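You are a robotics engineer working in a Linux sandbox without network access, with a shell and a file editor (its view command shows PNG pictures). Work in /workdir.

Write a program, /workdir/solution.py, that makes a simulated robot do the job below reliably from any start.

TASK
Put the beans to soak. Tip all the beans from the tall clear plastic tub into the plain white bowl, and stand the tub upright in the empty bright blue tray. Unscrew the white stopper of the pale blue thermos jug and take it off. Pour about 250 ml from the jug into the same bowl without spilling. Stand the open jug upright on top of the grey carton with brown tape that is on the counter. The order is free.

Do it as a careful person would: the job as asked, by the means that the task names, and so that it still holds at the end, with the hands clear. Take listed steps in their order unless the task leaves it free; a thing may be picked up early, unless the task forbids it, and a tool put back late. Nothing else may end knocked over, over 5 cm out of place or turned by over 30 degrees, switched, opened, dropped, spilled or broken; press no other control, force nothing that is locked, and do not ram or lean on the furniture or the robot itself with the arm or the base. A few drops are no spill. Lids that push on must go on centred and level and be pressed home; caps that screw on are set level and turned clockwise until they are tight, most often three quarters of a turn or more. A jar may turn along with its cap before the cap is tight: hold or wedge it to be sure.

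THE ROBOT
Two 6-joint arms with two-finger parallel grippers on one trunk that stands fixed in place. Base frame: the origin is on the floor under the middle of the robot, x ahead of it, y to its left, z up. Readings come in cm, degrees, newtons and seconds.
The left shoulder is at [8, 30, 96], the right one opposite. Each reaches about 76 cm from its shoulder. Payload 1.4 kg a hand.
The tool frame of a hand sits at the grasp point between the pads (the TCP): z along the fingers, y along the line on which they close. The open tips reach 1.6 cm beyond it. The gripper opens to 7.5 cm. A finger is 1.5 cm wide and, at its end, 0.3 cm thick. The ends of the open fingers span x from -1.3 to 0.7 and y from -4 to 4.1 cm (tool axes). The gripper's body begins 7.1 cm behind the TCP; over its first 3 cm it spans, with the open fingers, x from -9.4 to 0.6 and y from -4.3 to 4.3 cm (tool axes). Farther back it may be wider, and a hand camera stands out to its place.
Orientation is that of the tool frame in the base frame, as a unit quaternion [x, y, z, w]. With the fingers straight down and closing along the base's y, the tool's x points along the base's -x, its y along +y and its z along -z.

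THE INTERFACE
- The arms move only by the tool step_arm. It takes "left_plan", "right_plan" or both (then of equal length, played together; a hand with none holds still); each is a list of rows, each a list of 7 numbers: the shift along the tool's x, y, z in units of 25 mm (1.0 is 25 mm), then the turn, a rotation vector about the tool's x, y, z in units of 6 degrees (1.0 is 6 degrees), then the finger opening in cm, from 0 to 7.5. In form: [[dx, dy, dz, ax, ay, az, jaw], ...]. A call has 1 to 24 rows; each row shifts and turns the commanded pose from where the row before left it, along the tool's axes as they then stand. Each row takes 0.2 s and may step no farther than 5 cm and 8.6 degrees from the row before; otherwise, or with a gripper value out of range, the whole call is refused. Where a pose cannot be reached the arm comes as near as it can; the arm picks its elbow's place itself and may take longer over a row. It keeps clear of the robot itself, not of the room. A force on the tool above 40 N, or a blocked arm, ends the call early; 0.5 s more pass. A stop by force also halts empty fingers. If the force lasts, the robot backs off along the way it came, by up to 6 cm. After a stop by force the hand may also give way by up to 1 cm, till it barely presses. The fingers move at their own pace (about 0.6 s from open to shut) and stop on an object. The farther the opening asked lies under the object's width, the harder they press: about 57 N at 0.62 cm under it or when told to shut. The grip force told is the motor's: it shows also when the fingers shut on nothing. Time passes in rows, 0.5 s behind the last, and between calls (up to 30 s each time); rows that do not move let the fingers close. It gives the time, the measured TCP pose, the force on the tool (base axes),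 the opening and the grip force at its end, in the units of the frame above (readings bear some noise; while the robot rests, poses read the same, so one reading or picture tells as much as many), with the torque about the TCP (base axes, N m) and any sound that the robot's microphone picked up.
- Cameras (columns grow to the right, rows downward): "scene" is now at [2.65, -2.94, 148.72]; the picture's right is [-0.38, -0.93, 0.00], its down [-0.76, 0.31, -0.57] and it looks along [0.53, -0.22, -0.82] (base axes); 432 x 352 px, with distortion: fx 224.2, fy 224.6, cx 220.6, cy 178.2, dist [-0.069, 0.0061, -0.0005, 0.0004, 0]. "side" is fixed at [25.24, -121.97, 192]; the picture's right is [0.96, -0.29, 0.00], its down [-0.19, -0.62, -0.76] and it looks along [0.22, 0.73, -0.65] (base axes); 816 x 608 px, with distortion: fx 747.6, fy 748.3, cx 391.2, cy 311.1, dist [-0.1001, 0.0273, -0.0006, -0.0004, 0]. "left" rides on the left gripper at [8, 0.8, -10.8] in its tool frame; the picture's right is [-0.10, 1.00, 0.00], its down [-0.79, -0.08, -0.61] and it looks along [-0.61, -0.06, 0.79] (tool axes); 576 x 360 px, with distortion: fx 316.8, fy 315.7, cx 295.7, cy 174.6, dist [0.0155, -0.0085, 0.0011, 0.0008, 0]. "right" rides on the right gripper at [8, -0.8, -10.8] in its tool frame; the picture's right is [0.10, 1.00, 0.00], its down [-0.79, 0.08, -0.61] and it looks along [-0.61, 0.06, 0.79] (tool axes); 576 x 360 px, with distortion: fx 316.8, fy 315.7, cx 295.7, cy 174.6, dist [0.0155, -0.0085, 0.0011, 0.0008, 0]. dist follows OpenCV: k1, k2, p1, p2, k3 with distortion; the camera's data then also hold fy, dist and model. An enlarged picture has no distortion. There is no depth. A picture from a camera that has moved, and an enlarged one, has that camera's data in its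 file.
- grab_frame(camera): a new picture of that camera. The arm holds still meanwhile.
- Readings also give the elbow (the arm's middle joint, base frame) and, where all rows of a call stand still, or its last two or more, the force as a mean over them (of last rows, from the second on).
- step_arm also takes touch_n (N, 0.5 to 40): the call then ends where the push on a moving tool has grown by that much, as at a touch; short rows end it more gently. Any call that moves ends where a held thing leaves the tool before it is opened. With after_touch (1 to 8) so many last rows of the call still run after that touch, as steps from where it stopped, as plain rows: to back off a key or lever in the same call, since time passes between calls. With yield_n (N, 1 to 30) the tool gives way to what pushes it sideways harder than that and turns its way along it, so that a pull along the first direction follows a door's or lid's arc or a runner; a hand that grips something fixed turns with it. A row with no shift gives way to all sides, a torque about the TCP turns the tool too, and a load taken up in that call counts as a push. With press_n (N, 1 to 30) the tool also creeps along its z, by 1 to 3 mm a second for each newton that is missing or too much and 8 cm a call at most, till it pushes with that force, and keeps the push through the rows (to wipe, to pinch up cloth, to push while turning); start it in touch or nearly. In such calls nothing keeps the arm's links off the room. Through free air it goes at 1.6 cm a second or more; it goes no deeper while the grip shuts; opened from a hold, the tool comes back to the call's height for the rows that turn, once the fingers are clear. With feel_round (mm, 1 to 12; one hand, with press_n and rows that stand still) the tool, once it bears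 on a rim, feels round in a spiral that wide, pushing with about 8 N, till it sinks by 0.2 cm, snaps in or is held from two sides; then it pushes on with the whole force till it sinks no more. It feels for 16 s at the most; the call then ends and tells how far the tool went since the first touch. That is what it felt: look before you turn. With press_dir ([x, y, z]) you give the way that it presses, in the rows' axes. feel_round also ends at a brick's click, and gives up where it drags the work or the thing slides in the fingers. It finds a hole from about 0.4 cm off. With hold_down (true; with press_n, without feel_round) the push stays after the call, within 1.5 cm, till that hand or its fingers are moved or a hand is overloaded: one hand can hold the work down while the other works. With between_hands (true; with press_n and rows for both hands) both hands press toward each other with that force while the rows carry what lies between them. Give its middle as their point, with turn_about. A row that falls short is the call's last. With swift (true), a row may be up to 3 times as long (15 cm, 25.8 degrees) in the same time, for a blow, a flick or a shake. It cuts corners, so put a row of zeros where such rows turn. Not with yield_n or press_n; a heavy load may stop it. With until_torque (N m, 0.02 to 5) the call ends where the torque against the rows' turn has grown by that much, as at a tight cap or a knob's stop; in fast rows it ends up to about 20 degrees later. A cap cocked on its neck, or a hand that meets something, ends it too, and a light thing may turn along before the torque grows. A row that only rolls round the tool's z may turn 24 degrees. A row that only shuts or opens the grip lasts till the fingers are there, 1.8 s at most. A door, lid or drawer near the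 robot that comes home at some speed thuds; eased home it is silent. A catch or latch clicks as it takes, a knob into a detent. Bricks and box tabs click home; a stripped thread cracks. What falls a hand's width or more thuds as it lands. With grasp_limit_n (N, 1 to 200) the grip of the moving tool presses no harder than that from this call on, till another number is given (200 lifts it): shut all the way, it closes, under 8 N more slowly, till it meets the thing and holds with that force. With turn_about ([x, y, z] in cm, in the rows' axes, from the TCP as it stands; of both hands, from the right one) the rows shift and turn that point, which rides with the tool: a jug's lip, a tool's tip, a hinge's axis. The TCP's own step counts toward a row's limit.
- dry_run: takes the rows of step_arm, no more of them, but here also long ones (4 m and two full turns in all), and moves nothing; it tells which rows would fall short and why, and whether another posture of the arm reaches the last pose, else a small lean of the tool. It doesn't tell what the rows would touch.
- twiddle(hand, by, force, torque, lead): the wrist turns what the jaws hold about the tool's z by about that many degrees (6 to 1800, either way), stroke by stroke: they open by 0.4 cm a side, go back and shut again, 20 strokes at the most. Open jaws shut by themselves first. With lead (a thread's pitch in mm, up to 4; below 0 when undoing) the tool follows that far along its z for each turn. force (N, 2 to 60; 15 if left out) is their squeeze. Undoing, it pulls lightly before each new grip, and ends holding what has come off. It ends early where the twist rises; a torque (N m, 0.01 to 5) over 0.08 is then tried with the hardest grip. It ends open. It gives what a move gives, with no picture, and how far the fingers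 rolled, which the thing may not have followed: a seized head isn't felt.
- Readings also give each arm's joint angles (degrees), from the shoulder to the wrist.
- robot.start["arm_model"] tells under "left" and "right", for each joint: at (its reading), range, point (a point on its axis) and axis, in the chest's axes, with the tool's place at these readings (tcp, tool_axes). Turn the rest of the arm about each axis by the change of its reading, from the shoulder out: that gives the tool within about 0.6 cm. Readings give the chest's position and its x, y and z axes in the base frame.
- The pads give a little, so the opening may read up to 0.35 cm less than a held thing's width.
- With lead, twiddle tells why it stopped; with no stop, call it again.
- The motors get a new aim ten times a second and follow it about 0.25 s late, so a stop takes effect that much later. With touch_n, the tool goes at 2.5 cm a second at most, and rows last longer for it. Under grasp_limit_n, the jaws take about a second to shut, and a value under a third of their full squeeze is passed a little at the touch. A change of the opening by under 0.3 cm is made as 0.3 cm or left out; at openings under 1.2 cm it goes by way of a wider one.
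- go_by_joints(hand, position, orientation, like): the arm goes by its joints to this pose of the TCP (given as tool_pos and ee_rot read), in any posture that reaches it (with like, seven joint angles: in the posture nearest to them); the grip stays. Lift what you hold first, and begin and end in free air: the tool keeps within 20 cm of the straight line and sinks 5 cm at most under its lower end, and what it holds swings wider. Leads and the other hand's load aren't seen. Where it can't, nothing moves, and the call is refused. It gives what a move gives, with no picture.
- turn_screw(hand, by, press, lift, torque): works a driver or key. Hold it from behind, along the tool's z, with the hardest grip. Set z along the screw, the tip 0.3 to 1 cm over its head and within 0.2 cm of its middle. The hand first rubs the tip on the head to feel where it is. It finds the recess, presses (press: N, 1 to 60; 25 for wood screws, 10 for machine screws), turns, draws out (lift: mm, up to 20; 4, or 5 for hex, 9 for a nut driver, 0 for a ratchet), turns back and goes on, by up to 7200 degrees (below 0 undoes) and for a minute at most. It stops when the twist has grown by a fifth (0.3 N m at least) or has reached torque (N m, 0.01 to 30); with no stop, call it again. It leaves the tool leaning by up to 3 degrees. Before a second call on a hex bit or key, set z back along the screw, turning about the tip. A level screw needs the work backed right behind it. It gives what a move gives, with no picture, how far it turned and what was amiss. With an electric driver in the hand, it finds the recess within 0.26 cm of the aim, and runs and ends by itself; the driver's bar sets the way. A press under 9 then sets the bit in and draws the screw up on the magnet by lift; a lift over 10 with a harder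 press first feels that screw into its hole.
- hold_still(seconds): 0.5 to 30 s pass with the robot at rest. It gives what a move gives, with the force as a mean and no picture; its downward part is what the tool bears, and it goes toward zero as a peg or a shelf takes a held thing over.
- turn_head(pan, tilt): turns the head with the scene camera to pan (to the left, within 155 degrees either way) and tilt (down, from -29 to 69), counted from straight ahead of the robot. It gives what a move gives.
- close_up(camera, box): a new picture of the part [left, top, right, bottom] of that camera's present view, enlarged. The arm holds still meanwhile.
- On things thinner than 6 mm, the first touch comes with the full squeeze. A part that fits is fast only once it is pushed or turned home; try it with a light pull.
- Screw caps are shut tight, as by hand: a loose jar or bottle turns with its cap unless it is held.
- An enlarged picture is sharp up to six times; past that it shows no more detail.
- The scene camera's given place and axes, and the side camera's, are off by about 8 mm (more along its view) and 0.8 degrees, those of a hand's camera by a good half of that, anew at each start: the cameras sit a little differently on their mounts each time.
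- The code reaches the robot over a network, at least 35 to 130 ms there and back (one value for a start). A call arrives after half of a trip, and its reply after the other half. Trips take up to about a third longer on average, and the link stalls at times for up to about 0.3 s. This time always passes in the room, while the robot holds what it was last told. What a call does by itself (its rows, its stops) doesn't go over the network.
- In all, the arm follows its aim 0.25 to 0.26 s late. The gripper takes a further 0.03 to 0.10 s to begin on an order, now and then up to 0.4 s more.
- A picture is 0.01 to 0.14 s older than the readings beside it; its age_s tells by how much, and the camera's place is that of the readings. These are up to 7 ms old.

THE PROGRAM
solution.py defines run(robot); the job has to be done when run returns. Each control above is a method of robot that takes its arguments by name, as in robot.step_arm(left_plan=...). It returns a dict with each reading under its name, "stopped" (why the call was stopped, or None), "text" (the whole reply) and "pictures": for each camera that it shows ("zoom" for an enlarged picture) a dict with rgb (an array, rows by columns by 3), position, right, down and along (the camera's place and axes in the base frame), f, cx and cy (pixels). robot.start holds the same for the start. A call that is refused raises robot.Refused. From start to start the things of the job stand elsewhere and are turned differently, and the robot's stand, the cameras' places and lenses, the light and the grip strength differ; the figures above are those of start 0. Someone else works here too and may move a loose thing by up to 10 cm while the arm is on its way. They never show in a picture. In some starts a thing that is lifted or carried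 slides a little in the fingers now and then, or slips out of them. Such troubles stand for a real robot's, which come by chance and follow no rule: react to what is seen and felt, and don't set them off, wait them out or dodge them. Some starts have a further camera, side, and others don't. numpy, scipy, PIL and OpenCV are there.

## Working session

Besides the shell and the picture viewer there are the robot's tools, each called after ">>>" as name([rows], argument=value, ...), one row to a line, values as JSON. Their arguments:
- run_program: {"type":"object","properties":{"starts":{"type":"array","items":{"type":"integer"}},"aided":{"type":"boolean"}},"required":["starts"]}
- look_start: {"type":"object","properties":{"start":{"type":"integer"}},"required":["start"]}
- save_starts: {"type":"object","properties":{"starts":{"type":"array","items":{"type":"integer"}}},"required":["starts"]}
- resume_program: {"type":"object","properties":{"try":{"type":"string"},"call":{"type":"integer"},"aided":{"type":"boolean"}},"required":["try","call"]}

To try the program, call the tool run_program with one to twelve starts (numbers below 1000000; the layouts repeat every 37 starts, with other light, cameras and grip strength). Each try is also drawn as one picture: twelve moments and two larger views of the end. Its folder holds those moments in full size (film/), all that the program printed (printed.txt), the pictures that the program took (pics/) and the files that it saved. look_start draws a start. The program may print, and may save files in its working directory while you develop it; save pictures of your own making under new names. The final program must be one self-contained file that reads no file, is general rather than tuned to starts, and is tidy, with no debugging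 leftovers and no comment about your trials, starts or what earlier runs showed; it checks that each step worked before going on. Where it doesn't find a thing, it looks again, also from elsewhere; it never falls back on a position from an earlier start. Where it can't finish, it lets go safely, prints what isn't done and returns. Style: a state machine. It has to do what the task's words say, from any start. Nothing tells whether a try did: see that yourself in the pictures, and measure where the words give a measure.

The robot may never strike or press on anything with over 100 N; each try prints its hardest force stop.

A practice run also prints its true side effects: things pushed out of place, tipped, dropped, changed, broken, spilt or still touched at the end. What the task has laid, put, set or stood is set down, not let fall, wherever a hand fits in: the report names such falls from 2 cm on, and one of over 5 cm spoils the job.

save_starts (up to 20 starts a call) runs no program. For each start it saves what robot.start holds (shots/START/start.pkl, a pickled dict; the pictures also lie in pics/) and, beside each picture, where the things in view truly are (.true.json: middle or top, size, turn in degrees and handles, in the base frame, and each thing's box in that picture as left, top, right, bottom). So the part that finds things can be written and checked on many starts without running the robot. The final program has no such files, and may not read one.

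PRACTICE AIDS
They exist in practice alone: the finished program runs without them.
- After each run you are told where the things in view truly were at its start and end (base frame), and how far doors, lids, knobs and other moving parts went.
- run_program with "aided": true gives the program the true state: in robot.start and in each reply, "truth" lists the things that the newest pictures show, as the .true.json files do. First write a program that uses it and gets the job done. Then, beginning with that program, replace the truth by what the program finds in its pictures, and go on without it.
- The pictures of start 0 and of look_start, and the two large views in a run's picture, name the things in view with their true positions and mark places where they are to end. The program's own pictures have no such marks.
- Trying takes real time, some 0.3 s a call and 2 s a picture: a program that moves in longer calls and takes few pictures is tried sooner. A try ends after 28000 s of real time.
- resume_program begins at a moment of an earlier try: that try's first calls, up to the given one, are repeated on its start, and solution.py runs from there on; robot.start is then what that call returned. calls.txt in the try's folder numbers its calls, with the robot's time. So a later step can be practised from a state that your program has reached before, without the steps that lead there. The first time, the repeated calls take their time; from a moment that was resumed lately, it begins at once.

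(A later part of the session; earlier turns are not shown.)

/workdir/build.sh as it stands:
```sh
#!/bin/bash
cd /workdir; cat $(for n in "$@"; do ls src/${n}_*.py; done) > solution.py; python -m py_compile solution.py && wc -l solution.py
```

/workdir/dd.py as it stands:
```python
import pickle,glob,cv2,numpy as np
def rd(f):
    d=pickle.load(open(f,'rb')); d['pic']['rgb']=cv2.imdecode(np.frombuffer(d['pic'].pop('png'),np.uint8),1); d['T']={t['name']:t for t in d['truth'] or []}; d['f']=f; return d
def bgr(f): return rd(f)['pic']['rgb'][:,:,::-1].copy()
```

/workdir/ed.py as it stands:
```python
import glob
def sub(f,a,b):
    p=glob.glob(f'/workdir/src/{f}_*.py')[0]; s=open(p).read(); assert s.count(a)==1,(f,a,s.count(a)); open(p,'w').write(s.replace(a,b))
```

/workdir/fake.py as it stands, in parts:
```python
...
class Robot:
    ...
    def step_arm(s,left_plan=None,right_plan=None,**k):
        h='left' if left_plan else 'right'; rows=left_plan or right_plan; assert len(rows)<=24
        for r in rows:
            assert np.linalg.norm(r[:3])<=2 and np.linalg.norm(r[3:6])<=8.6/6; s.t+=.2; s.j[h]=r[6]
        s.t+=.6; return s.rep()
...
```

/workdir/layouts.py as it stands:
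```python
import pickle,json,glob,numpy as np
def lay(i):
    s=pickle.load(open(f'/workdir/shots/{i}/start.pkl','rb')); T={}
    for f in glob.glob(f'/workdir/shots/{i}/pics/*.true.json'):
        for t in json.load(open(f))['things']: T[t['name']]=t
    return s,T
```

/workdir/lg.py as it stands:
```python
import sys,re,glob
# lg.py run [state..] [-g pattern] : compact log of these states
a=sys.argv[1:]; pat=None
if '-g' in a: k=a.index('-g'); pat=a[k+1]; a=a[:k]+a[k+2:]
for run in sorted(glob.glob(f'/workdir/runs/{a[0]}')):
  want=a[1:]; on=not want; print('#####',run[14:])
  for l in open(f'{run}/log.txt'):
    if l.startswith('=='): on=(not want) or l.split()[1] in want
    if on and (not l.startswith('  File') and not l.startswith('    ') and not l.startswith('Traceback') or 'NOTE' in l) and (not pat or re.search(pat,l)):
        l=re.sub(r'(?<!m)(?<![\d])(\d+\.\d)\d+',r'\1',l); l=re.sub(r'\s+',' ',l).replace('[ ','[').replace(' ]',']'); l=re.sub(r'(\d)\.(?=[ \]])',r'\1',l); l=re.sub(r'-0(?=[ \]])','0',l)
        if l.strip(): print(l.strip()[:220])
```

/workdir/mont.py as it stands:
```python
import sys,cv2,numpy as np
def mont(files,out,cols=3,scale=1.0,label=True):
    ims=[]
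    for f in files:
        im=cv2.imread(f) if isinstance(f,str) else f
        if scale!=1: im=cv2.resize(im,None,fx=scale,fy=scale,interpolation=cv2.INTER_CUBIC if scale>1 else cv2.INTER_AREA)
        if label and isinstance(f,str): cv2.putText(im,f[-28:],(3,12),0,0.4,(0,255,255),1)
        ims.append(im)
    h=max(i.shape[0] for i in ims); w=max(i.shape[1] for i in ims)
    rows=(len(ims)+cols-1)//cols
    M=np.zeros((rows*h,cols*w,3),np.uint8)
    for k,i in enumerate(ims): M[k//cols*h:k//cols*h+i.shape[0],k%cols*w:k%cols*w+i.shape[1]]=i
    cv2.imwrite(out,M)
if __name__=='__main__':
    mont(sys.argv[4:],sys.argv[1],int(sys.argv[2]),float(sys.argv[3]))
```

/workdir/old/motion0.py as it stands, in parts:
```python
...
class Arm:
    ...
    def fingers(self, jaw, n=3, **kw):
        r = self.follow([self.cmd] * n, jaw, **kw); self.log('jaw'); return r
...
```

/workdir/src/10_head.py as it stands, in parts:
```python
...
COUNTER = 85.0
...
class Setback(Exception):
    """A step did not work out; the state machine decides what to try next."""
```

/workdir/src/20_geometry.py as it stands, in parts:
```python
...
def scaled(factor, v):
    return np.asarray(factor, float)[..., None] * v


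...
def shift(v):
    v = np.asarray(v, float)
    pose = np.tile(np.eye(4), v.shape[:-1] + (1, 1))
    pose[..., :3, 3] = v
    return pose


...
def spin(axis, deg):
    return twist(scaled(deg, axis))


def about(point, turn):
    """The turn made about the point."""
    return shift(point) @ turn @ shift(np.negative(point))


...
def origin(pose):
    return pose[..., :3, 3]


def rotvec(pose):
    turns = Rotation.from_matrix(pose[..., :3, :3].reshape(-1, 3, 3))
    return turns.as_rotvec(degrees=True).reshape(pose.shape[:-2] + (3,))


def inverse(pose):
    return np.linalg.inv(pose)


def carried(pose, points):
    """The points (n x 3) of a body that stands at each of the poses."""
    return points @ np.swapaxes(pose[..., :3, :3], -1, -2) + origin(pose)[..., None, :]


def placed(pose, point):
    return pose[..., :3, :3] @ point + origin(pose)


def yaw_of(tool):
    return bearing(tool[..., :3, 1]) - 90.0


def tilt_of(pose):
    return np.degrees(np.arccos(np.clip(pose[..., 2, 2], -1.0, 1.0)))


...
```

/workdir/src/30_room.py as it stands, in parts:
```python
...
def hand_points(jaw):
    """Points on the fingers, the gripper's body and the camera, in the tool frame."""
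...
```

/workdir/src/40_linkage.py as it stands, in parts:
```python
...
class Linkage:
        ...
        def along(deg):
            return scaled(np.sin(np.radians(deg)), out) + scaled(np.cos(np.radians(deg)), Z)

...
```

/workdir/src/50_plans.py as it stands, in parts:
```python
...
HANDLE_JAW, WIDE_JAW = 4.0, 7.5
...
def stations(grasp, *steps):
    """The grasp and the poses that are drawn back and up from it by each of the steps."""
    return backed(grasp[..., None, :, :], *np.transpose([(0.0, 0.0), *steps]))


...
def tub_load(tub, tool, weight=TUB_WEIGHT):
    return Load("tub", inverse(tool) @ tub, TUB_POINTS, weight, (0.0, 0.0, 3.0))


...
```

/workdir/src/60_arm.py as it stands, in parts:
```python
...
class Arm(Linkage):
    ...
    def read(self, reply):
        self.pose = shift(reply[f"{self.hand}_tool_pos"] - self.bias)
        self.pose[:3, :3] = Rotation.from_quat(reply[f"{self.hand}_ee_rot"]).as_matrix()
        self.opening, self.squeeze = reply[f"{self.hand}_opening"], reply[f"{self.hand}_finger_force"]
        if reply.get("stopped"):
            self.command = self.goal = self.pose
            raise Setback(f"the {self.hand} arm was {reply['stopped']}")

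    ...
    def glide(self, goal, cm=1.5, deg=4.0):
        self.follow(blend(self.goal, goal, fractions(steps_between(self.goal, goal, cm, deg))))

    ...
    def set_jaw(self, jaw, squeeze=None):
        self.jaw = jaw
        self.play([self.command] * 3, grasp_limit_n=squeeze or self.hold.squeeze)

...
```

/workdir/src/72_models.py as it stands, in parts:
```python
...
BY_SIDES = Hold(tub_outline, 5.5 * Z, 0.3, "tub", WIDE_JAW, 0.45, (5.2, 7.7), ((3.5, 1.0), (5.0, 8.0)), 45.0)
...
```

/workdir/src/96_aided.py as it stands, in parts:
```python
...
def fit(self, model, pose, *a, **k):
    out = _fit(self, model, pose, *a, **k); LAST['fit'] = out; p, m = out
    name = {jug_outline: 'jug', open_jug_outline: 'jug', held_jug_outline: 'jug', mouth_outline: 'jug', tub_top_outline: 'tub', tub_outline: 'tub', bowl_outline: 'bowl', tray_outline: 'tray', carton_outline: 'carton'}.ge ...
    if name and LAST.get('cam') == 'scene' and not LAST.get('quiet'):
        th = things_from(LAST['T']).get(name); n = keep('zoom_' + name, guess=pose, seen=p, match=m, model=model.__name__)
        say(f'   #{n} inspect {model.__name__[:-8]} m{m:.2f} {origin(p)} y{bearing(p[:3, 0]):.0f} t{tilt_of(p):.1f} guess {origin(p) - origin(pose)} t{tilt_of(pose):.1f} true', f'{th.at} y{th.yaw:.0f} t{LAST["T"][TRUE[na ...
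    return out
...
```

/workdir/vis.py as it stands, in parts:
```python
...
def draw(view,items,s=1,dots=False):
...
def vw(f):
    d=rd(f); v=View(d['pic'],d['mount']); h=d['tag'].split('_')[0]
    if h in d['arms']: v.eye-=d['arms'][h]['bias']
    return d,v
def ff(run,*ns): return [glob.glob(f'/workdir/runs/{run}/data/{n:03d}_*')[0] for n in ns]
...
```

>>> run_program(starts=[91,83,87,80,89,110], aided=true)

```text
start 91: the program ran to its end; ended at 206 s after 203 calls; force stops 0; side effects: bean tub is still touched; picture: runs/033_start91/film.png
truly, at the start (base frame, cm): bean tub middle [45.0, -43.6, 90.5], turned 33.0 degrees; noodle bowl middle [51.3, -24.3, 89.2], turned 90.0 degrees; blue tray top [78.8, -17.4, 85.3], turned 95.0 degrees; thermos jug middle [53.3, 8.9, 97.1], turned -91.0 degrees; spare straw carton middle [78.6, 10.6, 89.5], turned -172.0 degrees; stock drawer middle [50.6, 12.7, 70.4], slid to 0.0 (shut 0.0, open 33.0); tool drawer middle [50.6, -43.8, 70.4], slid to 0.0 (shut 0.0, open 33.0); thermos stopper middle [53.4, 11.9, 109.3], turned -91.0 degrees; kettle switch middle [61.6, -50.2, 88.8], turned to 0.0 degrees (shut 0.0, open 14.0); sponge middle [62.0, 63.0, 86.6]; kettle middle [71.5, -51.3, 96.4], turned -110.0 degrees; kettle base middle [72.6, -48.3, 86.1], turned -110.0 degrees
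truly, at the end (base frame, cm): bean tub middle [15.3, -62.5, 106.3], turned 24.0 degrees; noodle bowl middle [51.3, -24.3, 89.2], turned 90.0 degrees; blue tray top [78.8, -17.4, 85.3], turned 95.0 degrees; thermos jug middle [53.3, 8.9, 97.1], turned -91.0 degrees; spare straw carton middle [78.6, 10.6, 89.5], turned -172.0 degrees; large preserved egg middle [48.8, 80.4, 92.5], turned -95.0 degrees
truly, parts that move: stock drawer slides from 0 (shut) to 330 (open) mm: 0 at the start, 0 to 0 on the way, 0 at the end; tool drawer slides from 0 (shut) to 330 (open) mm: 0 at the start, 0 to 0 on the way, 0 at the end; kettle switch turns from 0 (shut) to 14 (open) degrees: 0 at the start, 0 to 0 on the way, 0 at the end; kettle lid turns from 0 (shut) to 82 (open) degrees: -0 at the start, -0 to -0 on the way, -0 at the end
take_tub: the tub is not to be seen
take_tub: the tub is not to be seen
take_tub: the tub is not to be seen
take_tub: the tub is not to be seen
take_tub: the tub is not to be seen
take_tub: the tub is not to be seen
take_tub: the tub is not to be seen
Not done: the tub does not stand in the tray

start 83: the program ran to its end; ended at 117 s after 85 calls; force stops 0; side effects: none; picture: runs/033_start83/film.png
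truly, at the start (base frame, cm): bean tub middle [51.1, -39.0, 90.5], turned 153.0 degrees; noodle bowl middle [49.7, -14.2, 89.2], turned 46.0 degrees; blue tray top [81.6, -13.4, 85.3], turned 94.0 degrees; thermos jug middle [40.9, 15.7, 97.1], turned -51.0 degrees; spare straw carton middle [70.3, 17.2, 89.5], turned -71.0 degrees; tool drawer middle [50.6, -43.8, 70.4], slid to 0.0 (shut 0.0, open 33.0); kettle switch middle [61.6, -50.2, 88.8], turned to 0.0 degrees (shut 0.0, open 14.0); thermos stopper middle [39.0, 18.0, 109.3], turned -51.0 degrees; sponge middle [62.0, 63.0, 86.6]; stock drawer middle [50.6, 12.7, 70.4], slid to 0.0 (shut 0.0, open 33.0); kettle middle [71.5, -51.3, 96.4], turned -110.0 degrees; kettle base middle [72.6, -48.3, 86.1], turned -110.0 degrees; large preserved egg middle [48.8, 80.4, 92.5], turned -95.0 degrees; kettle lid middle [72.5, -48.7, 106.5], turned to -0.0 degrees (shut 0.0, open 82.0)
truly, at the end (base frame, cm): bean tub middle [75.2, -20.1, 90.8], turned -133.0 degrees; noodle bowl middle [49.7, -14.2, 89.2], turned 46.0 degrees; blue tray top [81.3, -13.6, 85.3], turned 93.0 degrees; thermos jug middle [40.9, 15.7, 97.1], turned -51.0 degrees; spare straw carton middle [70.3, 17.2, 89.5], turned -71.0 degrees; large preserved egg middle [48.8, 80.4, 92.5], turned -95.0 degrees; wiping cloth middle [38.1, 91.6, 86.5], its own corners [[35.0, 88.1, 85.3], [29.4, 96.3, 86.4], [40.9, 103.8, 86.6], [39.4, 84.0, 87.4]], 48% lying open
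truly, parts that move: tool drawer slides from 0 (shut) to 330 (open) mm: 0 at the start, 0 to 0 on the way, 0 at the end; kettle switch turns from 0 (shut) to 14 (open) degrees: 0 at the start, 0 to 0 on the way, 0 at the end; stock drawer slides from 0 (shut) to 330 (open) mm: 0 at the start, 0 to 0 on the way, 0 at the end; kettle lid turns from 0 (shut) to 82 (open) degrees: -0 at the start, -0 to -0 on the way, -0 at the end

start 87: the program ran to its end; ended at 116 s after 88 calls; force stops 0; side effects: none; picture: runs/033_start87/film.png
truly, at the start (base frame, cm): bean tub middle [32.1, -44.9, 90.5], turned 123.0 degrees; noodle bowl middle [50.1, -24.4, 89.2], turned -147.0 degrees; blue tray top [79.0, -29.0, 85.3], turned 0.0 degrees; thermos jug middle [53.7, 5.5, 97.1], turned 139.0 degrees; spare straw carton middle [75.7, 6.2, 89.5], turned 91.0 degrees; tool drawer middle [50.6, -53.8, 70.4], slid to 0.0 (shut 0.0, open 33.0); bag drawer middle [50.7, 54.0, 70.5], slid to 0.0 (shut 0.0, open 33.0); sponge middle [62.0, 53.0, 86.6]; kettle switch middle [61.6, -60.2, 88.8], turned to 0.0 degrees (shut 0.0, open 14.0); stock drawer middle [50.6, 2.7, 70.4], slid to 0.0 (shut 0.0, open 33.0); thermos stopper middle [56.0, 3.6, 109.3], turned 139.0 degrees; kettle middle [71.5, -61.3, 96.4], turned -110.0 degrees; kettle base middle [72.6, -58.3, 86.1], turned -110.0 degrees
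truly, at the end (base frame, cm): bean tub middle [76.1, -37.0, 90.8], turned -129.0 degrees; noodle bowl middle [50.1, -24.4, 89.2], turned -147.0 degrees; blue tray top [79.0, -29.0, 85.3], turned 0.0 degrees; thermos jug middle [53.7, 5.5, 97.1], turned 139.0 degrees; spare straw carton middle [75.7, 6.2, 89.5], turned 91.0 degrees
truly, parts that move: tool drawer slides from 0 (shut) to 330 (open) mm: 0 at the start, 0 to 0 on the way, 0 at the end; bag drawer slides from 0 (shut) to 330 (open) mm: 0 at the start, 0 to 0 on the way, 0 at the end; kettle switch turns from 0 (shut) to 14 (open) degrees: 0 at the start, 0 to 0 on the way, 0 at the end; stock drawer slides from 0 (shut) to 330 (open) mm: 0 at the start, 0 to 0 on the way, 0 at the end; kettle lid turns from 0 (shut) to 82 (open) degrees: -0 at the start, -0 to -0 on the way, -0 at the end

start 80: the program ran to its end; ended at 125 s after 91 calls; force stops 0; side effects: none; picture: runs/033_start80/film.png
truly, at the start (base frame, cm): bean tub middle [52.4, -32.1, 90.5], turned 113.0 degrees; noodle bowl middle [40.8, -11.2, 89.2], turned 161.0 degrees; blue tray top [79.0, -9.0, 85.3], turned 0.0 degrees; thermos jug middle [48.3, 25.2, 97.1], turned 179.0 degrees; spare straw carton middle [82.1, 18.2, 89.5], turned -178.0 degrees; tool drawer middle [50.6, -33.8, 70.4], slid to 0.0 (shut 0.0, open 33.0); stock drawer middle [50.6, 22.7, 70.4], slid to 0.0 (shut 0.0, open 33.0); thermos stopper middle [51.3, 25.2, 109.3], turned 179.0 degrees; kettle switch middle [61.6, -40.2, 88.8], turned to 0.0 degrees (shut 0.0, open 14.0); sponge middle [62.0, 73.0, 86.6]; kettle middle [71.5, -41.3, 96.4], turned -110.0 degrees; kettle base middle [72.6, -38.3, 86.1], turned -110.0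 degrees
truly, at the end (base frame, cm): bean tub middle [76.7, -15.4, 90.8], turned 137.0 degrees; noodle bowl middle [40.8, -11.2, 89.2], turned 161.0 degrees; blue tray top [79.0, -9.0, 85.3], turned 0.0 degrees; thermos jug middle [48.3, 25.2, 97.1], turned 179.0 degrees; spare straw carton middle [82.1, 18.2, 89.5], turned -178.0 degrees
truly, parts that move: tool drawer slides from 0 (shut) to 330 (open) mm: 0 at the start, 0 to 0 on the way, 0 at the end; stock drawer slides from 0 (shut) to 330 (open) mm: 0 at the start, 0 to 0 on the way, 0 at the end; kettle switch turns from 0 (shut) to 14 (open) degrees: 0 at the start, 0 to 0 on the way, 0 at the end; kettle lid turns from 0 (shut) to 82 (open) degrees: -0 at the start, -0 to -0 on the way, -0 at the end

start 89: the program ran to its end; ended at 118 s after 91 calls; force stops 0; side effects: none; picture: runs/033_start89/film.png
truly, at the start (base frame, cm): bean tub middle [51.6, -35.6, 90.5], turned 71.0 degrees; noodle bowl middle [48.4, -8.4, 89.2], turned -55.0 degrees; blue tray top [80.7, -8.5, 85.3], turned -91.0 degrees; thermos jug middle [45.1, 19.1, 97.1], turned -69.0 degrees; spare straw carton middle [69.1, 23.5, 89.5], turned -79.0 degrees; thermos stopper middle [44.1, 21.9, 109.3], turned -69.0 degrees; stock drawer middle [50.6, 22.7, 70.4], slid to 0.0 (shut 0.0, open 33.0); kettle switch middle [61.6, -40.2, 88.8], turned to 0.0 degrees (shut 0.0, open 14.0); tool drawer middle [50.6, -33.8, 70.4], slid to 0.0 (shut 0.0, open 33.0); kettle middle [71.5, -41.3, 96.4], turned -110.0 degrees; sponge middle [62.0, 73.0, 86.6]; kettle base middle [72.6, -38.3, 86.1], turned -110.0 degrees; kettle lid middle [72.5, -38.7, 106.5], turned to -0.0 degrees (shut 0.0, open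 82.0)
truly, at the end (base frame, cm): bean tub middle [72.8, -13.2, 90.8], turned 144.0 degrees; noodle bowl middle [48.4, -8.4, 89.2], turned -55.0 degrees; blue tray top [80.7, -8.5, 85.3], turned -91.0 degrees; thermos jug middle [45.1, 19.1, 97.1], turned -69.0 degrees; spare straw carton middle [69.1, 23.5, 89.5], turned -79.0 degrees
truly, parts that move: stock drawer slides from 0 (shut) to 330 (open) mm: 0 at the start, 0 to 0 on the way, 0 at the end; kettle switch turns from 0 (shut) to 14 (open) degrees: 0 at the start, 0 to 0 on the way, 0 at the end; tool drawer slides from 0 (shut) to 330 (open) mm: 0 at the start, 0 to 0 on the way, 0 at the end; kettle lid turns from 0 (shut) to 82 (open) degrees: -0 at the start, -0 to -0 on the way, -0 at the end

start 110: the program ran to its end; ended at 119 s after 94 calls; force stops 0; side effects: none; picture: runs/033_start110/film.png
truly, at the start (base frame, cm): bean tub middle [41.7, -50.4, 90.5], turned 85.0 degrees; noodle bowl middle [49.0, -28.2, 89.2], turned 3.0 degrees; blue tray top [79.0, -19.0, 85.3], turned 0.0 degrees; thermos jug middle [41.8, 23.5, 97.1], turned 47.0 degrees; spare straw carton middle [69.6, 14.1, 89.5], turned 160.0 degrees; thermos stopper middle [39.8, 21.3, 109.3], turned 47.0 degrees; sponge middle [62.0, 63.0, 86.6]; tool drawer middle [50.6, -43.8, 70.4], slid to 0.0 (shut 0.0, open 33.0); stock drawer middle [50.6, 12.7, 70.4], slid to 0.0 (shut 0.0, open 33.0); kettle switch middle [61.6, -50.2, 88.8], turned to 0.0 degrees (shut 0.0, open 14.0); large preserved egg middle [48.8, 80.4, 92.5], turned -95.0 degrees; small preserved egg middle [53.7, 81.7, 87.2], turned 90.0 degrees
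truly, at the end (base frame, cm): bean tub middle [76.1, -11.8, 90.8], turned 145.0 degrees; noodle bowl middle [49.0, -28.2, 89.2], turned 3.0 degrees; blue tray top [79.0, -19.0, 85.3], turned 0.0 degrees; thermos jug middle [41.8, 23.5, 97.1], turned 47.0 degrees; spare straw carton middle [69.6, 14.1, 89.5], turned 160.0 degrees; large preserved egg middle [48.8, 80.4, 92.5], turned -95.0 degrees
truly, parts that move: tool drawer slides from 0 (shut) to 330 (open) mm: 0 at the start, 0 to 0 on the way, 0 at the end; stock drawer slides from 0 (shut) to 330 (open) mm: 0 at the start, 0 to 0 on the way, 0 at the end; kettle switch turns from 0 (shut) to 14 (open) degrees: 0 at the start, 0 to 0 on the way, 0 at the end; kettle lid turns from 0 (shut) to 82 (open) degrees: -0 at the start, -0 to -0 on the way, -0 at the end
```

```bash
cd /workdir; python lg.py 033_start91 take_tub tip_beans check_beans place_tub| grep -v inspect | head -60; python lg.py '033*' -g 'sight|set_jaw|release' | cut -c1-110
```

```text
##### 033_start91
== take_tub 27 t30 real 72
standing tub [44.9 -43.3 85] 135
[31 35] r travel at [38.2 -37.4 95] err [0 0 0.5] [0 -1 0] W 0.0 op 7.4 F 0
[37 39] r settle at [38.1 -37.4 94.3] err [0 0 -0.2] [0 1 0] W 0.0 op 7.4 F 0
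#31 sight tub m0.55 off [0.6 0 0.4] rot [1 -1 0] bias [0 0 0] tub [45.0, -43.6, 90.5] y33 t0
[39 40] r glide at [40.2 -39.8 91.3] err [-0.5 -0.1 -0.7] [0 1 0] W 0.0 op 7.4 F 0
[40 41] r settle at [41 -39.9 92.1] err [0 -0.1 -0.1] [0 0 0] W 0.0 op 7.4 F 0
#32 sight tub m0.72 off [0.6 0.1 0.4] rot [2 -1 0] bias [0.2 -0.2 0.2] tub [45.0, -43.6, 90.5] y33 t0
[42 44] r glide at [44.8 -43.2 91.8] err [-0.1 0.2 -0.2] [0 1 0] W 0.0 op 7.4 F 0
[42 44] r settle at [44.8 -43.2 91.8] err [-0.1 0.2 -0.2] [0 1 0] W 0.0 op 7.4 F 0
#33 sight tub m0.64 off [0.9 0 -0.2] rot [1 -1 0] bias [0.7 -0.6 0.6] tub [46.0, -44.2, 90.5] y52 t0
[44 45] r hop at [44.9 -43.3 91.8] err [0 0.1 -0.2] [0 0 0] W 0.0 op 7.4 F 0
[44 45] r settle at [44.9 -43.3 91.8] err [0 0.1 -0.2] [0 0 0] W 0.0 op 7.4 F 0
#34 sight tub m0.55 off [0.5 0.1 0.3] rot [1 -1 0] bias [1.3 -1.2 0.4] tub [46.1, -44.3, 90.5] y54 t0
[46 46] r hop at [45 -43.3 92] err [0.1 0.1 0] [0 0 0] W 0.0 op 7.4 F 0
[46 46] r settle at [45 -43.3 92] err [0.1 0.1 0] [0 0 0] W 0.0 op 7.4 F 0
#35 sight tub m0.57 off [-0.2 0 -0.4] rot [1 -2 2] bias [1.8 -1.4 0.7] tub [46.3, -44.4, 90.5] y58 t1
[48 48] r set_jaw at [45.2 -43.4 92.3] err [0.1 0.1 0] [0 0 0] W 0.0 op 7.1 F 42
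[49 49] r relax at [45.2 -43.4 92.3] err [0 0 0] [0 0 0] W 0.0 op 7.1 F 42
[54 53] r lift at [46 -44.1 96.7] err [-0.1 0.1 -0.6] [0 1 0] W 1.5 op 7.1 F 41
== tip_beans 54 t53 real 134
#36 sight tub m0.53 off [0.7 0.3 0.6] rot [2 -6 0] bias [0.6 -0.5 0.4] tub [46.2, -44.2, 94.8] y58 t1
[57 63] r travel at [52 -31.4 106.2] err [0 -0.1 0.2] [0 0 0] W 1.5 op 7.3 F 50
#37 sight tub m0.46 off [-0.1 0.2 1.2] rot [-1 0 0] bias [0.6 -0.5 0.4] tub [52.9, -34.4, 103.0] y172 t34 stopper [53.4, 11.9, 109.3] y-91 t0
[59 65] r travel at [52.2 -31.4 105] err [-0.1 -0.1 0.2] [0 0 0] W 1.5 op 7.3 F 50
[60 65] r settle at [52.2 -31.4 105] err [-0.1 -0.1 0.2] [0 0 0] W 1.5 op 7.3 F 50
[63 79] r follow at [51.7 -26.9 105.9] err [-0.1 -0.2 1] [1 -1 -1] W 1.5 op 7.2 F 48
[64 84] r follow at [51.8 -26.9 105.5] err [0 -0.2 0.6] [0 -1 0] W 1.5 op 7.2 F 48
[65 85] r glide at [51.8 -26.9 107.2] err [0 -0.2 -0.8] [0 1 0] W 0.3 op 7.2 F 48
[66 90] r follow at [52.3 -31.2 108.1] err [0.1 0 0.4] [0 -1 0] W 0.3 op 7.2 F 47
== check_beans 66 t90 real 230
[67 95] r travel at [28.6 -8.8 115.5] err [0 -0.1 -0.1] [0 0 0] W 0.3 op 7.2 F 47
#39 sight tub m0.36 off [-0.5 -0.2 -0.2] rot [-1 4 -3] bias [0.6 -0.5 0.4] tub [31.5, -10.8, 112.2] y162 t39 stopper [53.4, 11.9, 109.3] y-91 t0
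#40 beans_in_tub False m0.61 tilt 120.0/120.2
== place_tub 69 t95 real 245
[72 105] r travel at [71.6 -11.8 102.2] err [-0.4 0 0.2] [0 0 0] W 0.3 op 7.2 F 47
[73 106] r settle at [72.1 -11.6 102] err [0 0.1 0] [0 0 0] W 0.3 op 7.2 F 47
#42 sight tub m0.54 off [1.5 0 -2.6] rot [0 4 0] bias [0.6 -0.5 0.4] tub [73.5, -12.1, 98.1] y99 t18 stopper [53.4, 11.9, 109.3] y-91 t0
[80 110] r glide at [71.9 -11.6 99.5] err [0.1 0.2 0.6] [0 -1 0] W 0.3 op 7.2 F 47
[87 118] r land at [73.1 -11.5 95.3] err [0 0 0] [0 0 0] W 0.0 op 7.2 F 47
[88 119] r relax at [73.1 -11.5 95.3] err [0 0.1 0] [0 0 0] W 0.0 op 7.2 F 47
[89 120] r release at [73.1 -11.5 95.3] err [0 0.1 0] [0 0 0] W 0.0 op 7.4 F 0
[90 121] r glide at [69.8 -11.6 95.4] err [0.1 0 -0.9] [0 1 0] W 0.0 op 7.4 F 0
[91 124] r glide at [68.3 -11.6 101.6] err [0.1 -0.1 -1.7] [-1 1 0] W 0.0 op 7.4 F 0
[92 129] r travel at [15 -62 112.2] err [0 0 0.2] [0 0 0] W 0.0 op 7.4 F 0
[93 130] r hop at [15.1 -62.1 112] err [0.1 -0.1 0] [0 0 0] W 0.0 op 7.4 F 0
#48 beans_in_bowl True m0.82 tilt 120.0/120.2
== take_tub 99 t130 real 338
!! SETBACK take_tub Setback('the tub is not to be seen')
== take_tub 114 t141 real 365
!! SETBACK take_tub Setback('the tub is not to be seen')
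== take_tub 130 t152 real 394
!! SETBACK take_tub Setback('the tub is not to be seen')
== take_tub 144 t162 real 419
!! SETBACK take_tub Setback('the tub is not to be seen')
== take_tub 160 t173 real 446
!! SETBACK take_tub Setback('the tub is not to be seen')
== take_tub 174 t183 real 471
!! SETBACK take_tub Setback('the tub is not to be seen')
##### 033_start110
#31 sight tub m0.50 off [1.6 -0.2 -0.3] rot [-2 1 1] bias [0 0 0] tub [41.7, -50.4, 90.5] y85 t0
#32 sight tub m0.63 off [-1.1 -0.5 -0.3] rot [-1 0 0] bias [0.5 -0.9 -0.2] tub [41.7, -50.4, 90.5] y85 t0
#33 sight tub m0.59 off [-0.3 0 0] rot [-1 0 0] bias [-0.6 -0.4 -0.5] tub [41.7, -50.4, 90.5] y85 t0
[44 42] r set_jaw at [43 -50.6 91.9] err [-0.1 0 -0.1] [0 0 0] W 0.0 op 7.2 F 41
#34 sight tub m0.61 off [0.1 -0.1 0.1] rot [-1 1 0] bias [-0.3 -0.1 -0.5] tub [41.6, -50.3, 94.8] y85 t1
#35 sight tub m0.58 off [0.2 0 0] rot [0 1 0] bias [-0.3 -0.1 -0.5] tub [49.1, -20.2, 104.8] y78 t34 stopper [
#40 sight tub m0.55 off [0.1 -0.1 -0.3] rot [0 -2 0] bias [-0.3 -0.1 -0.5] tub [42.6, -0.4, 114.6] y156 t51 st
#43 sight tub m0.52 off [0.1 -0.1 0.4] rot [0 -2 0] bias [-0.3 -0.1 -0.5] tub [74.0, -11.6, 101.0] y133 t20
[87 108] r release at [76.9 -11.8 92.6] err [0 0 0] [0 0 0] W 0.0 op 7.4 F 0
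##### 033_start80
#30 sight tub m0.50 off [0.7 0.5 0.7] rot [-2 1 1] bias [0 0 0] tub [52.4, -32.1, 90.5] y113 t0
#31 sight tub m0.55 off [0 0.1 0.4] rot [-2 0 0] bias [0.5 0.2 0.4] tub [52.4, -32.1, 90.5] y113 t0
#32 sight tub m0.60 off [-0.2 0 -0.3] rot [-3 -3 1] bias [0.5 0.3 0.9] tub [52.4, -32.1, 90.5] y112 t0
[44 46] r set_jaw at [52.5 -32.7 92.2] err [0.1 0.1 0] [0 0 0] W 0.0 op 7.2 F 45
#33 sight tub m0.55 off [0.4 0.2 0.4] rot [-1 -4 0] bias [0.1 0.2 0.6] tub [52.2, -32.1, 94.6] y113 t1
#34 sight tub m0.55 off [-0.2 -0.1 -0.2] rot [0 -3 1] bias [0.1 0.2 0.6] tub [43.8, -19.5, 105.1] y-152 t36 st
#36 sight tub m0.59 off [-0.1 -0.1 0] rot [-1 5 -1] bias [0.1 0.2 0.6] tub [44.4, -0.2, 114.2] y125 t43 stoppe
#39 sight tub m0.58 off [0 0 0.1] rot [1 -3 0] bias [0.1 0.2 0.6] tub [75.1, -15.5, 100.4] y135 t18
[85 115] r release at [77 -15.1 93.1] err [0 0 0] [0 0 0] W 0.0 op 7.4 F 0
##### 033_start83
#30 sight tub m0.49 off [-1.2 0.6 -0.3] rot [-3 2 1] bias [0 0 0] tub [51.1, -39.0, 90.5] y153 t0
#31 sight tub m0.70 off [-0.3 0.4 0.1] rot [-3 -1 1] bias [-0.3 0.7 -0.2] tub [51.1, -39.0, 90.5] y153 t0
#32 sight tub m0.59 off [-0.1 0 0] rot [-3 0 0] bias [-0.2 1.3 -0.1] tub [51.2, -39.0, 90.5] y152 t0
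[43 42] r set_jaw at [51.9 -40.5 91.9] err [0.1 0.1 -0.1] [0 0 0] W 0.0 op 7.2 F 40
#33 sight tub m0.60 off [0.4 0.3 0.2] rot [-3 -3 0] bias [-0.1 0.5 -0.1] tub [51.0, -39.0, 94.6] y152 t1
#34 sight tub m0.57 off [-0.2 -0.1 0] rot [0 3 -1] bias [-0.1 0.5 -0.1] tub [52.3, -23.8, 105.2] y-88 t35 stop
#36 sight tub m0.59 off [0 -0.2 -0.5] rot [0 -7 3] bias [-0.1 0.5 -0.1] tub [43.0, -8.9, 114.9] y-119 t57 stop
#39 sight tub m0.58 off [0.3 0 0.5] rot [0 0 0] bias [-0.1 0.5 -0.1] tub [73.5, -20.9, 102.0] y-130 t25
[79 106] r release at [75.8 -20.6 92.5] err [0 0 0] [0 0 0] W 0.0 op 7.5 F 0
##### 033_start87
#31 sight tub m0.56 off [0.3 0.6 1.1] rot [-2 0 -1] bias [0 0 0] tub [32.1, -44.9, 90.5] y123 t0
#32 sight tub m0.60 off [0 -0.3 0.3] rot [0 -1 1] bias [0.4 -0.1 0.7] tub [32.1, -44.9, 90.5] y123 t0
#33 sight tub m0.64 off [1 0 -0.5] rot [-2 -3 -1] bias [0.1 -0.1 1] tub [32.8, -46.3, 90.5] y145 t0
#34 sight tub m0.56 off [-0.1 0 -0.1] rot [-2 -3 0] bias [0.3 -1.1 0.5] tub [32.8, -46.3, 90.5] y145 t0
[44 42] r set_jaw at [32.2 -45.4 92.2] err [0 0.1 0.1] [0 0 0] W 0.0 op 7.2 F 42
#35 sight tub m0.57 off [0.1 0 0.2] rot [-2 0 0] bias [0.1 -0.4 0.4] tub [32.6, -46.3, 94.9] y145 t1
#36 sight tub m0.62 off [-0.2 0 0] rot [0 -2 0] bias [0.1 -0.4 0.4] tub [47.4, -17.4, 104.9] y179 t35 stopper 
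#41 sight tub m0.62 off [0 0 -0.1] rot [1 0 0] bias [0.1 -0.4 0.4] tub [28.2, -9.4, 115.5] y-74 t36 stopper [5
#44 sight tub m0.60 off [0.3 -0.1 0.5] rot [0 -3 0] bias [0.1 -0.4 0.4] tub [74.5, -37.5, 101.1] y-127 t20
[82 107] r release at [76.7 -36.3 92.5] err [0 0 0] [0 0 0] W 0.0 op 7.5 F 0
##### 033_start89
#30 sight tub m0.36 off [1.1 -1 0.4] rot [-1 2 0] bias [0 0 0] tub [51.6, -35.6, 90.5] y71 t0
#31 sight tub m0.57 off [0.4 -0.2 -0.8] rot [-1 -1 1] bias [0 -0.9 0.2] tub [51.6, -35.6, 90.5] y71 t0
#32 sight tub m0.56 off [-0.1 -0.1 0.2] rot [-2 0 2] bias [0.2 -1.3 -0.5] tub [51.6, -35.6, 90.5] y70 t0
[44 42] r set_jaw at [52.5 -34.7 91.7] err [0.1 0 -0.1] [0 0 0] W 0.0 op 7.2 F 45
#33 sight tub m0.58 off [0.3 0.3 0.3] rot [0 -3 0] bias [0 -0.6 -0.3] tub [51.5, -35.6, 94.6] y71 t1
#34 sight tub m0.51 off [-0.5 -0.3 0.1] rot [-2 5 0] bias [0 -0.6 -0.3] tub [51.4, -16.8, 104.9] y-170 t40 sto
#36 sight tub m0.55 off [0 -0.1 -0.4] rot [0 0 0] bias [0 -0.6 -0.3] tub [35.2, -0.7, 115.2] y145 t44 stopper 
#39 sight tub m0.57 off [0 0 0] rot [0 0 0] bias [0 -0.6 -0.3] tub [69.6, -15.1, 101.5] y141 t26
[85 108] r release at [72.4 -13.3 92.7] err [0 0 0] [0 0 0] W 0.0 op 7.4 F 0
##### 033_start91
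#31 sight tub m0.55 off [0.6 0 0.4] rot [1 -1 0] bias [0 0 0] tub [45.0, -43.6, 90.5] y33 t0
#32 sight tub m0.72 off [0.6 0.1 0.4] rot [2 -1 0] bias [0.2 -0.2 0.2] tub [45.0, -43.6, 90.5] y33 t0
#33 sight tub m0.64 off [0.9 0 -0.2] rot [1 -1 0] bias [0.7 -0.6 0.6] tub [46.0, -44.2, 90.5] y52 t0
#34 sight tub m0.55 off [0.5 0.1 0.3] rot [1 -1 0] bias [1.3 -1.2 0.4] tub [46.1, -44.3, 90.5] y54 t0
#35 sight tub m0.57 off [-0.2 0 -0.4] rot [1 -2 2] bias [1.8 -1.4 0.7] tub [46.3, -44.4, 90.5] y58 t1
[48 48] r set_jaw at [45.2 -43.4 92.3] err [0.1 0.1 0] [0 0 0] W 0.0 op 7.1 F 42
#36 sight tub m0.53 off [0.7 0.3 0.6] rot [2 -6 0] bias [0.6 -0.5 0.4] tub [46.2, -44.2, 94.8] y58 t1
#37 sight tub m0.46 off [-0.1 0.2 1.2] rot [-1 0 0] bias [0.6 -0.5 0.4] tub [52.9, -34.4, 103.0] y172 t34 stop
#39 sight tub m0.36 off [-0.5 -0.2 -0.2] rot [-1 4 -3] bias [0.6 -0.5 0.4] tub [31.5, -10.8, 112.2] y162 t39 s
#42 sight tub m0.54 off [1.5 0 -2.6] rot [0 4 0] bias [0.6 -0.5 0.4] tub [73.5, -12.1, 98.1] y99 t18 stopper [
[89 120] r release at [73.1 -11.5 95.3] err [0 0.1 0] [0 0 0] W 0.0 op 7.4 F 0
```

```bash
cd /workdir; python - <<'E'
from ed import sub
sub(50,'''def tipping_options(''','''def down_the_tub(tool):
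    """The hand moved down a standing tub to where it is narrower than the open fingers."""
    spare = np.maximum(carried(tool, hand_points(WIDE_JAW))[..., 2].min(-1) - COUNTER - 0.8, 0.0)
    return shift(scaled(-np.clip(origin(tool)[..., 2] - COUNTER - 7.0, 0.0, spare), Z)) @ tool


def tipping_options(''')
sub(50,'''    whole = np.concatenate([paths[:, :-1], stations(paths[:, -1], *BY_SIDES.way_out)], 1)''',
'''    whole = np.concatenate([paths, stations(down_the_tub(paths[:, -1]), *BY_SIDES.way_out)], 1)''')
sub(80,'''            way_out, arm.hold = stations(arm.goal, *arm.hold.way_out), None
            for pose in way_out[1:]:
                arm.glide(pose, 1.0)
''','''            hold, arm.hold, grasp = arm.hold, None, arm.goal
            for pose in stations(down_the_tub(grasp) if hold is BY_SIDES else grasp, *hold.way_out):
                arm.glide(pose, 1.0)
            if hold is BY_SIDES:
                self.check_tub_left(arm, grasp)
''')
sub(80,'''    def withdraw(self, arm):''','''    def check_tub_left(self, arm, grasp):
        """Shut the fingers a little, to feel whether the tub, which is wider at its top, has come along."""
        arm.set_jaw(5.5, BY_SIDES.squeeze)
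        if arm.opening > 6.5:
            arm.source = shift(self.things.pop("tub").at) @ spin(Z, yaw_of(grasp))
            arm.hold, arm.load = BY_SIDES, tub_load(arm.source, grasp)
            raise Setback("the tub sticks between the fingers")

    def withdraw(self, arm):''')
sub(80,"(2.0, 1.5, 2.5, 6.0, 22.0, 0.0), 0.025)","(2.0, 1.5, 3.5, 6.0, 20.0, 0.0), 0.035)")
E
cat > /tmp/a.py <<'E'
exec(open('vis.py').read())
run='033_start91'; ims=[]
first=None
for f in ff(run,36,37,39,42):
    d,v=vw(f); T={t['name']:t for t in d['truth']}; a=d['arms']['right']
    if first is None: first=a['load']
    g=a['pose']@first
    p,mm=v.fit(tub_outline,g,(2.0,1.5,3.5,6.,20.,0),5.5*Z,0.035)
    print(f[-18:],mm,placed(p,5.5*Z)-T['bean tub']['centre'],placed(g,5.5*Z)-T['bean tub']['centre'],tilt_of(p),T['bean tub']['tilt'])
    ims.append(draw(v,[(p,tub_outline,(0,0,255)),(g,tub_outline,(0,255,0))],1))
    first=inverse(a['pose'])@p
cv2.imwrite('/tmp/o.png',np.vstack([np.hstack(ims[:2]),np.hstack(ims[2:])]))
E
python /tmp/a.py
```

```text
/036_right_tub.pkl 0.5416762720612478 [ 0.4  -0.22  0.84] [-0.46  0.13  0.08] 2.5581131802727786 1
/037_right_tub.pkl 0.4619017379401121 [-0.95  2.59  3.11] [-0.71  2.82  1.93] 35.374030099945045 34
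/039_right_tub.pkl 0.51745573067412 [-0.76  0.8   0.18] [-2.79  1.65  3.06] 37.23514391043312 39
/042_right_tub.pkl 0.546395839914605 [-0.44  0.39  0.48] [-0.07  0.41  0.24] 19.88563779080607 18
```

View /tmp/o.png

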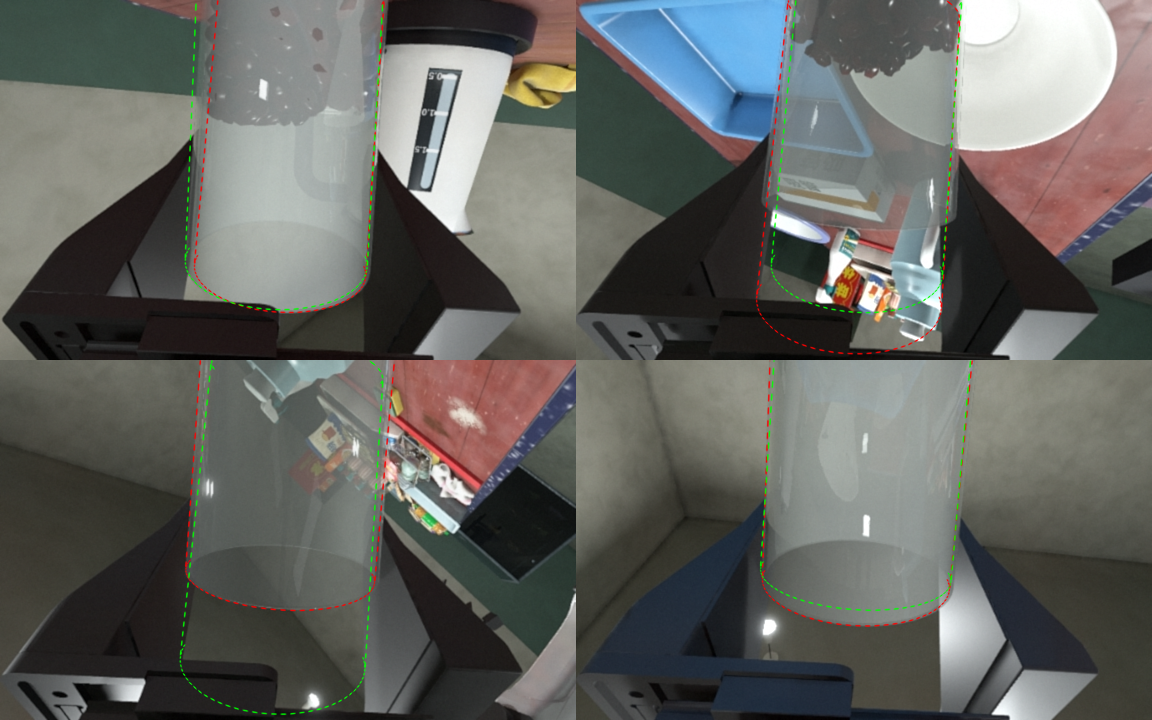

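```bash
cd /workdir; cat > /tmp/a.py <<'E'
exec(open('vis.py').read())
ims=[]
for run,n0,n in (('033_start91',36,37),('030_start91',232,239),('030_start91',232,242),('030_start90',None,None)):
    if n is None:
        f=[x for x in sorted(glob.glob(f'runs/{run}/data/*right_tub*'))][-4]; n0=n=int(f.split('/')[-1][:3])
    first=rd(ff(run,n0)[0])['arms']['right']['load']
    d,v=vw(ff(run,n)[0]); T={t['name']:t for t in d['truth']}; a=d['arms']['right']
    g=a['pose']@first; res=[]
    for dz in (0,-2.5):
      for ry in (-15,0,15):
        g2=g@shift(dz*Z)@about(7*Z,spin(Y,ry))
        p,mm=v.fit(tub_outline,g2,(1.5,1.,1.5,5.,10.,0),5.5*Z,0.02)
        print(run,n,dz,ry,round(mm,2),placed(inverse(g)@p,7*Z)-7*Z,rotvec(inverse(g)@p).round(),placed(p,5.5*Z)-T['bean tub']['centre'],round(tilt_of(p)),T['bean tub']['tilt']); res.append((mm,p))
    p=max(res,key=lambda x:x[0])[1]
    ims.append(draw(v,[(p,tub_outline,(0,0,255))],1))
cv2.imwrite('/tmp/o.png',np.vstack([np.hstack(ims[:2]),np.hstack(ims[2:])]))
E
python /tmp/a.py
```

```text
033_start91 37 0 -15 0.45 [-0.49  0.24  0.45] [ -1. -15.  -0.] [-1.02  1.93  2.32] 30 34
033_start91 37 0 0 0.46 [-0.24  0.04  1.5 ] [ 2. -6.  0.] [-0.96  2.57  3.11] 35 34
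033_start91 37 0 15 0.39 [ 0.58  0.03 -0.15] [ 4.  4. -0.] [-0.64  1.92  1.52] 43 34
033_start91 37 -2.5 -15 0.46 [ 0.99  0.23 -1.89] [  2. -11.   0.] [-0.33  1.39 -0.28] 31 34
033_start91 37 -2.5 0 0.44 [ 1.17  0.04 -2.  ] [ 4. -6.  0.] [-0.18  1.3  -0.35] 34 34
033_start91 37 -2.5 15 0.36 [ 1.32  0.26 -2.39] [ 2. 10. -0.] [-0.42  0.92 -0.54] 49 34
030_start91 239 0 -15 0.46 [0.95 0.09 1.47] [ -0. -26.  -0.] [-1.11 -0.91  0.87] 48 50
030_start91 239 0 0 0.37 [ 0.76 -0.18  1.21] [ -2. -11.   0.] [-0.85 -1.55  0.58] 39 50
030_start91 239 0 15 0.24 [-0.58 -0.09  1.25] [-0.  6.  0.] [-1.52 -3.18  0.19] 30 50
030_start91 239 -2.5 -15 0.34 [ 1.39 -0.22 -0.65] [ -4. -14.  -0.] [ 0.42 -0.93 -0.79] 42 50
030_start91 239 -2.5 0 0.32 [ 1.55 -0.25 -0.79] [-3. -9.  0.] [ 0.53 -0.92 -0.93] 38 50
030_start91 239 -2.5 15 0.24 [ 0.76 -0.26 -1.68] [-3. 14.  0.] [ 0.56 -2.18 -1.93] 32 50
030_start91 242 0 -15 0.48 [ 1.17 -0.04  1.82] [  0. -21.   0.] [-0.21  0.17  1.04] 26 19
030_start91 242 0 0 0.34 [ 0.47 -0.33  0.84] [-3. -6. -0.] [-0.33 -1.39  1.09] 41 19
030_start91 242 0 15 0.29 [ 1.29  0.24 -1.36] [ 3.  9. -0.] [-0.91 -2.43 -0.94] 52 19
030_start91 242 -2.5 -15 0.37 [ 1.4  -0.24 -0.65] [ -4. -13.  -1.] [ 0.01 -1.68 -0.69] 35 19
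030_start91 242 -2.5 0 0.36 [ 1.44  0.48 -0.91] [ 6. -6.  0.] [-0.95 -1.68 -1.06] 37 19
030_start91 242 -2.5 15 0.29 [ 1.28  0.24 -1.37] [ 3.  9. -0.] [-0.9  -2.44 -0.95] 52 19
030_start90 131 0 -15 0.58 [0.14 0.02 0.26] [ 2. -4.  0.] [0.48 0.17 0.17] 4 0
030_start90 131 0 0 0.58 [ 0.34 -0.03  0.29] [ 3. -2. -0.] [0.53 0.03 0.19] 3 0
030_start90 131 0 15 0.51 [0.72 0.11 0.65] [ 0.  6. -0.] [ 0.67 -0.07  0.55] 7 0
030_start90 131 -2.5 -15 0.41 [ 0.13 -0.02 -0.86] [ 2. -5.  0.] [ 0.43  0.15 -0.95] 5 0
030_start90 131 -2.5 0 0.41 [ 0.12 -0.02 -0.87] [ 2. -4. -0.] [ 0.42  0.17 -0.97] 4 0
030_start90 131 -2.5 15 0.34 [ 0.64  0.21 -0.94] [-0.  7.  0.] [ 0.69  0.05 -1.04] 7 0
```

```bash
cd /workdir; sed -i 's/s.j\[h\]=r\[6\]/s.j[h]=r[6]/' fake.py; ./build.sh 10 20 30 40 50 60 70 72 74 80 95 96; (seq 0 36 | xargs -P 2 -n1 python fake.py 2>&1 | grep -v "bowl holds" | awk '{printf "%s;", ($2=="left"||$2=="right")? $1":"$NF : $0}'); mkdir -p old/v31; cp src/* solution.py old/v31/
```

```text
2013 solution.py
1:1;0:3;2:1;3:3;4:1;5:1;6:2;7:2;8:2;9:2;10:2;11:1;12:2;13:2;15:3;14:3;16:2;17:3;19:2;18:2;20:2;21:3;22:2;23:2;24:3;25:3;26:2;27:3;28:2;29:1;30:3;31:2;33:3;32:3;34:2;35:2;36:1;
```

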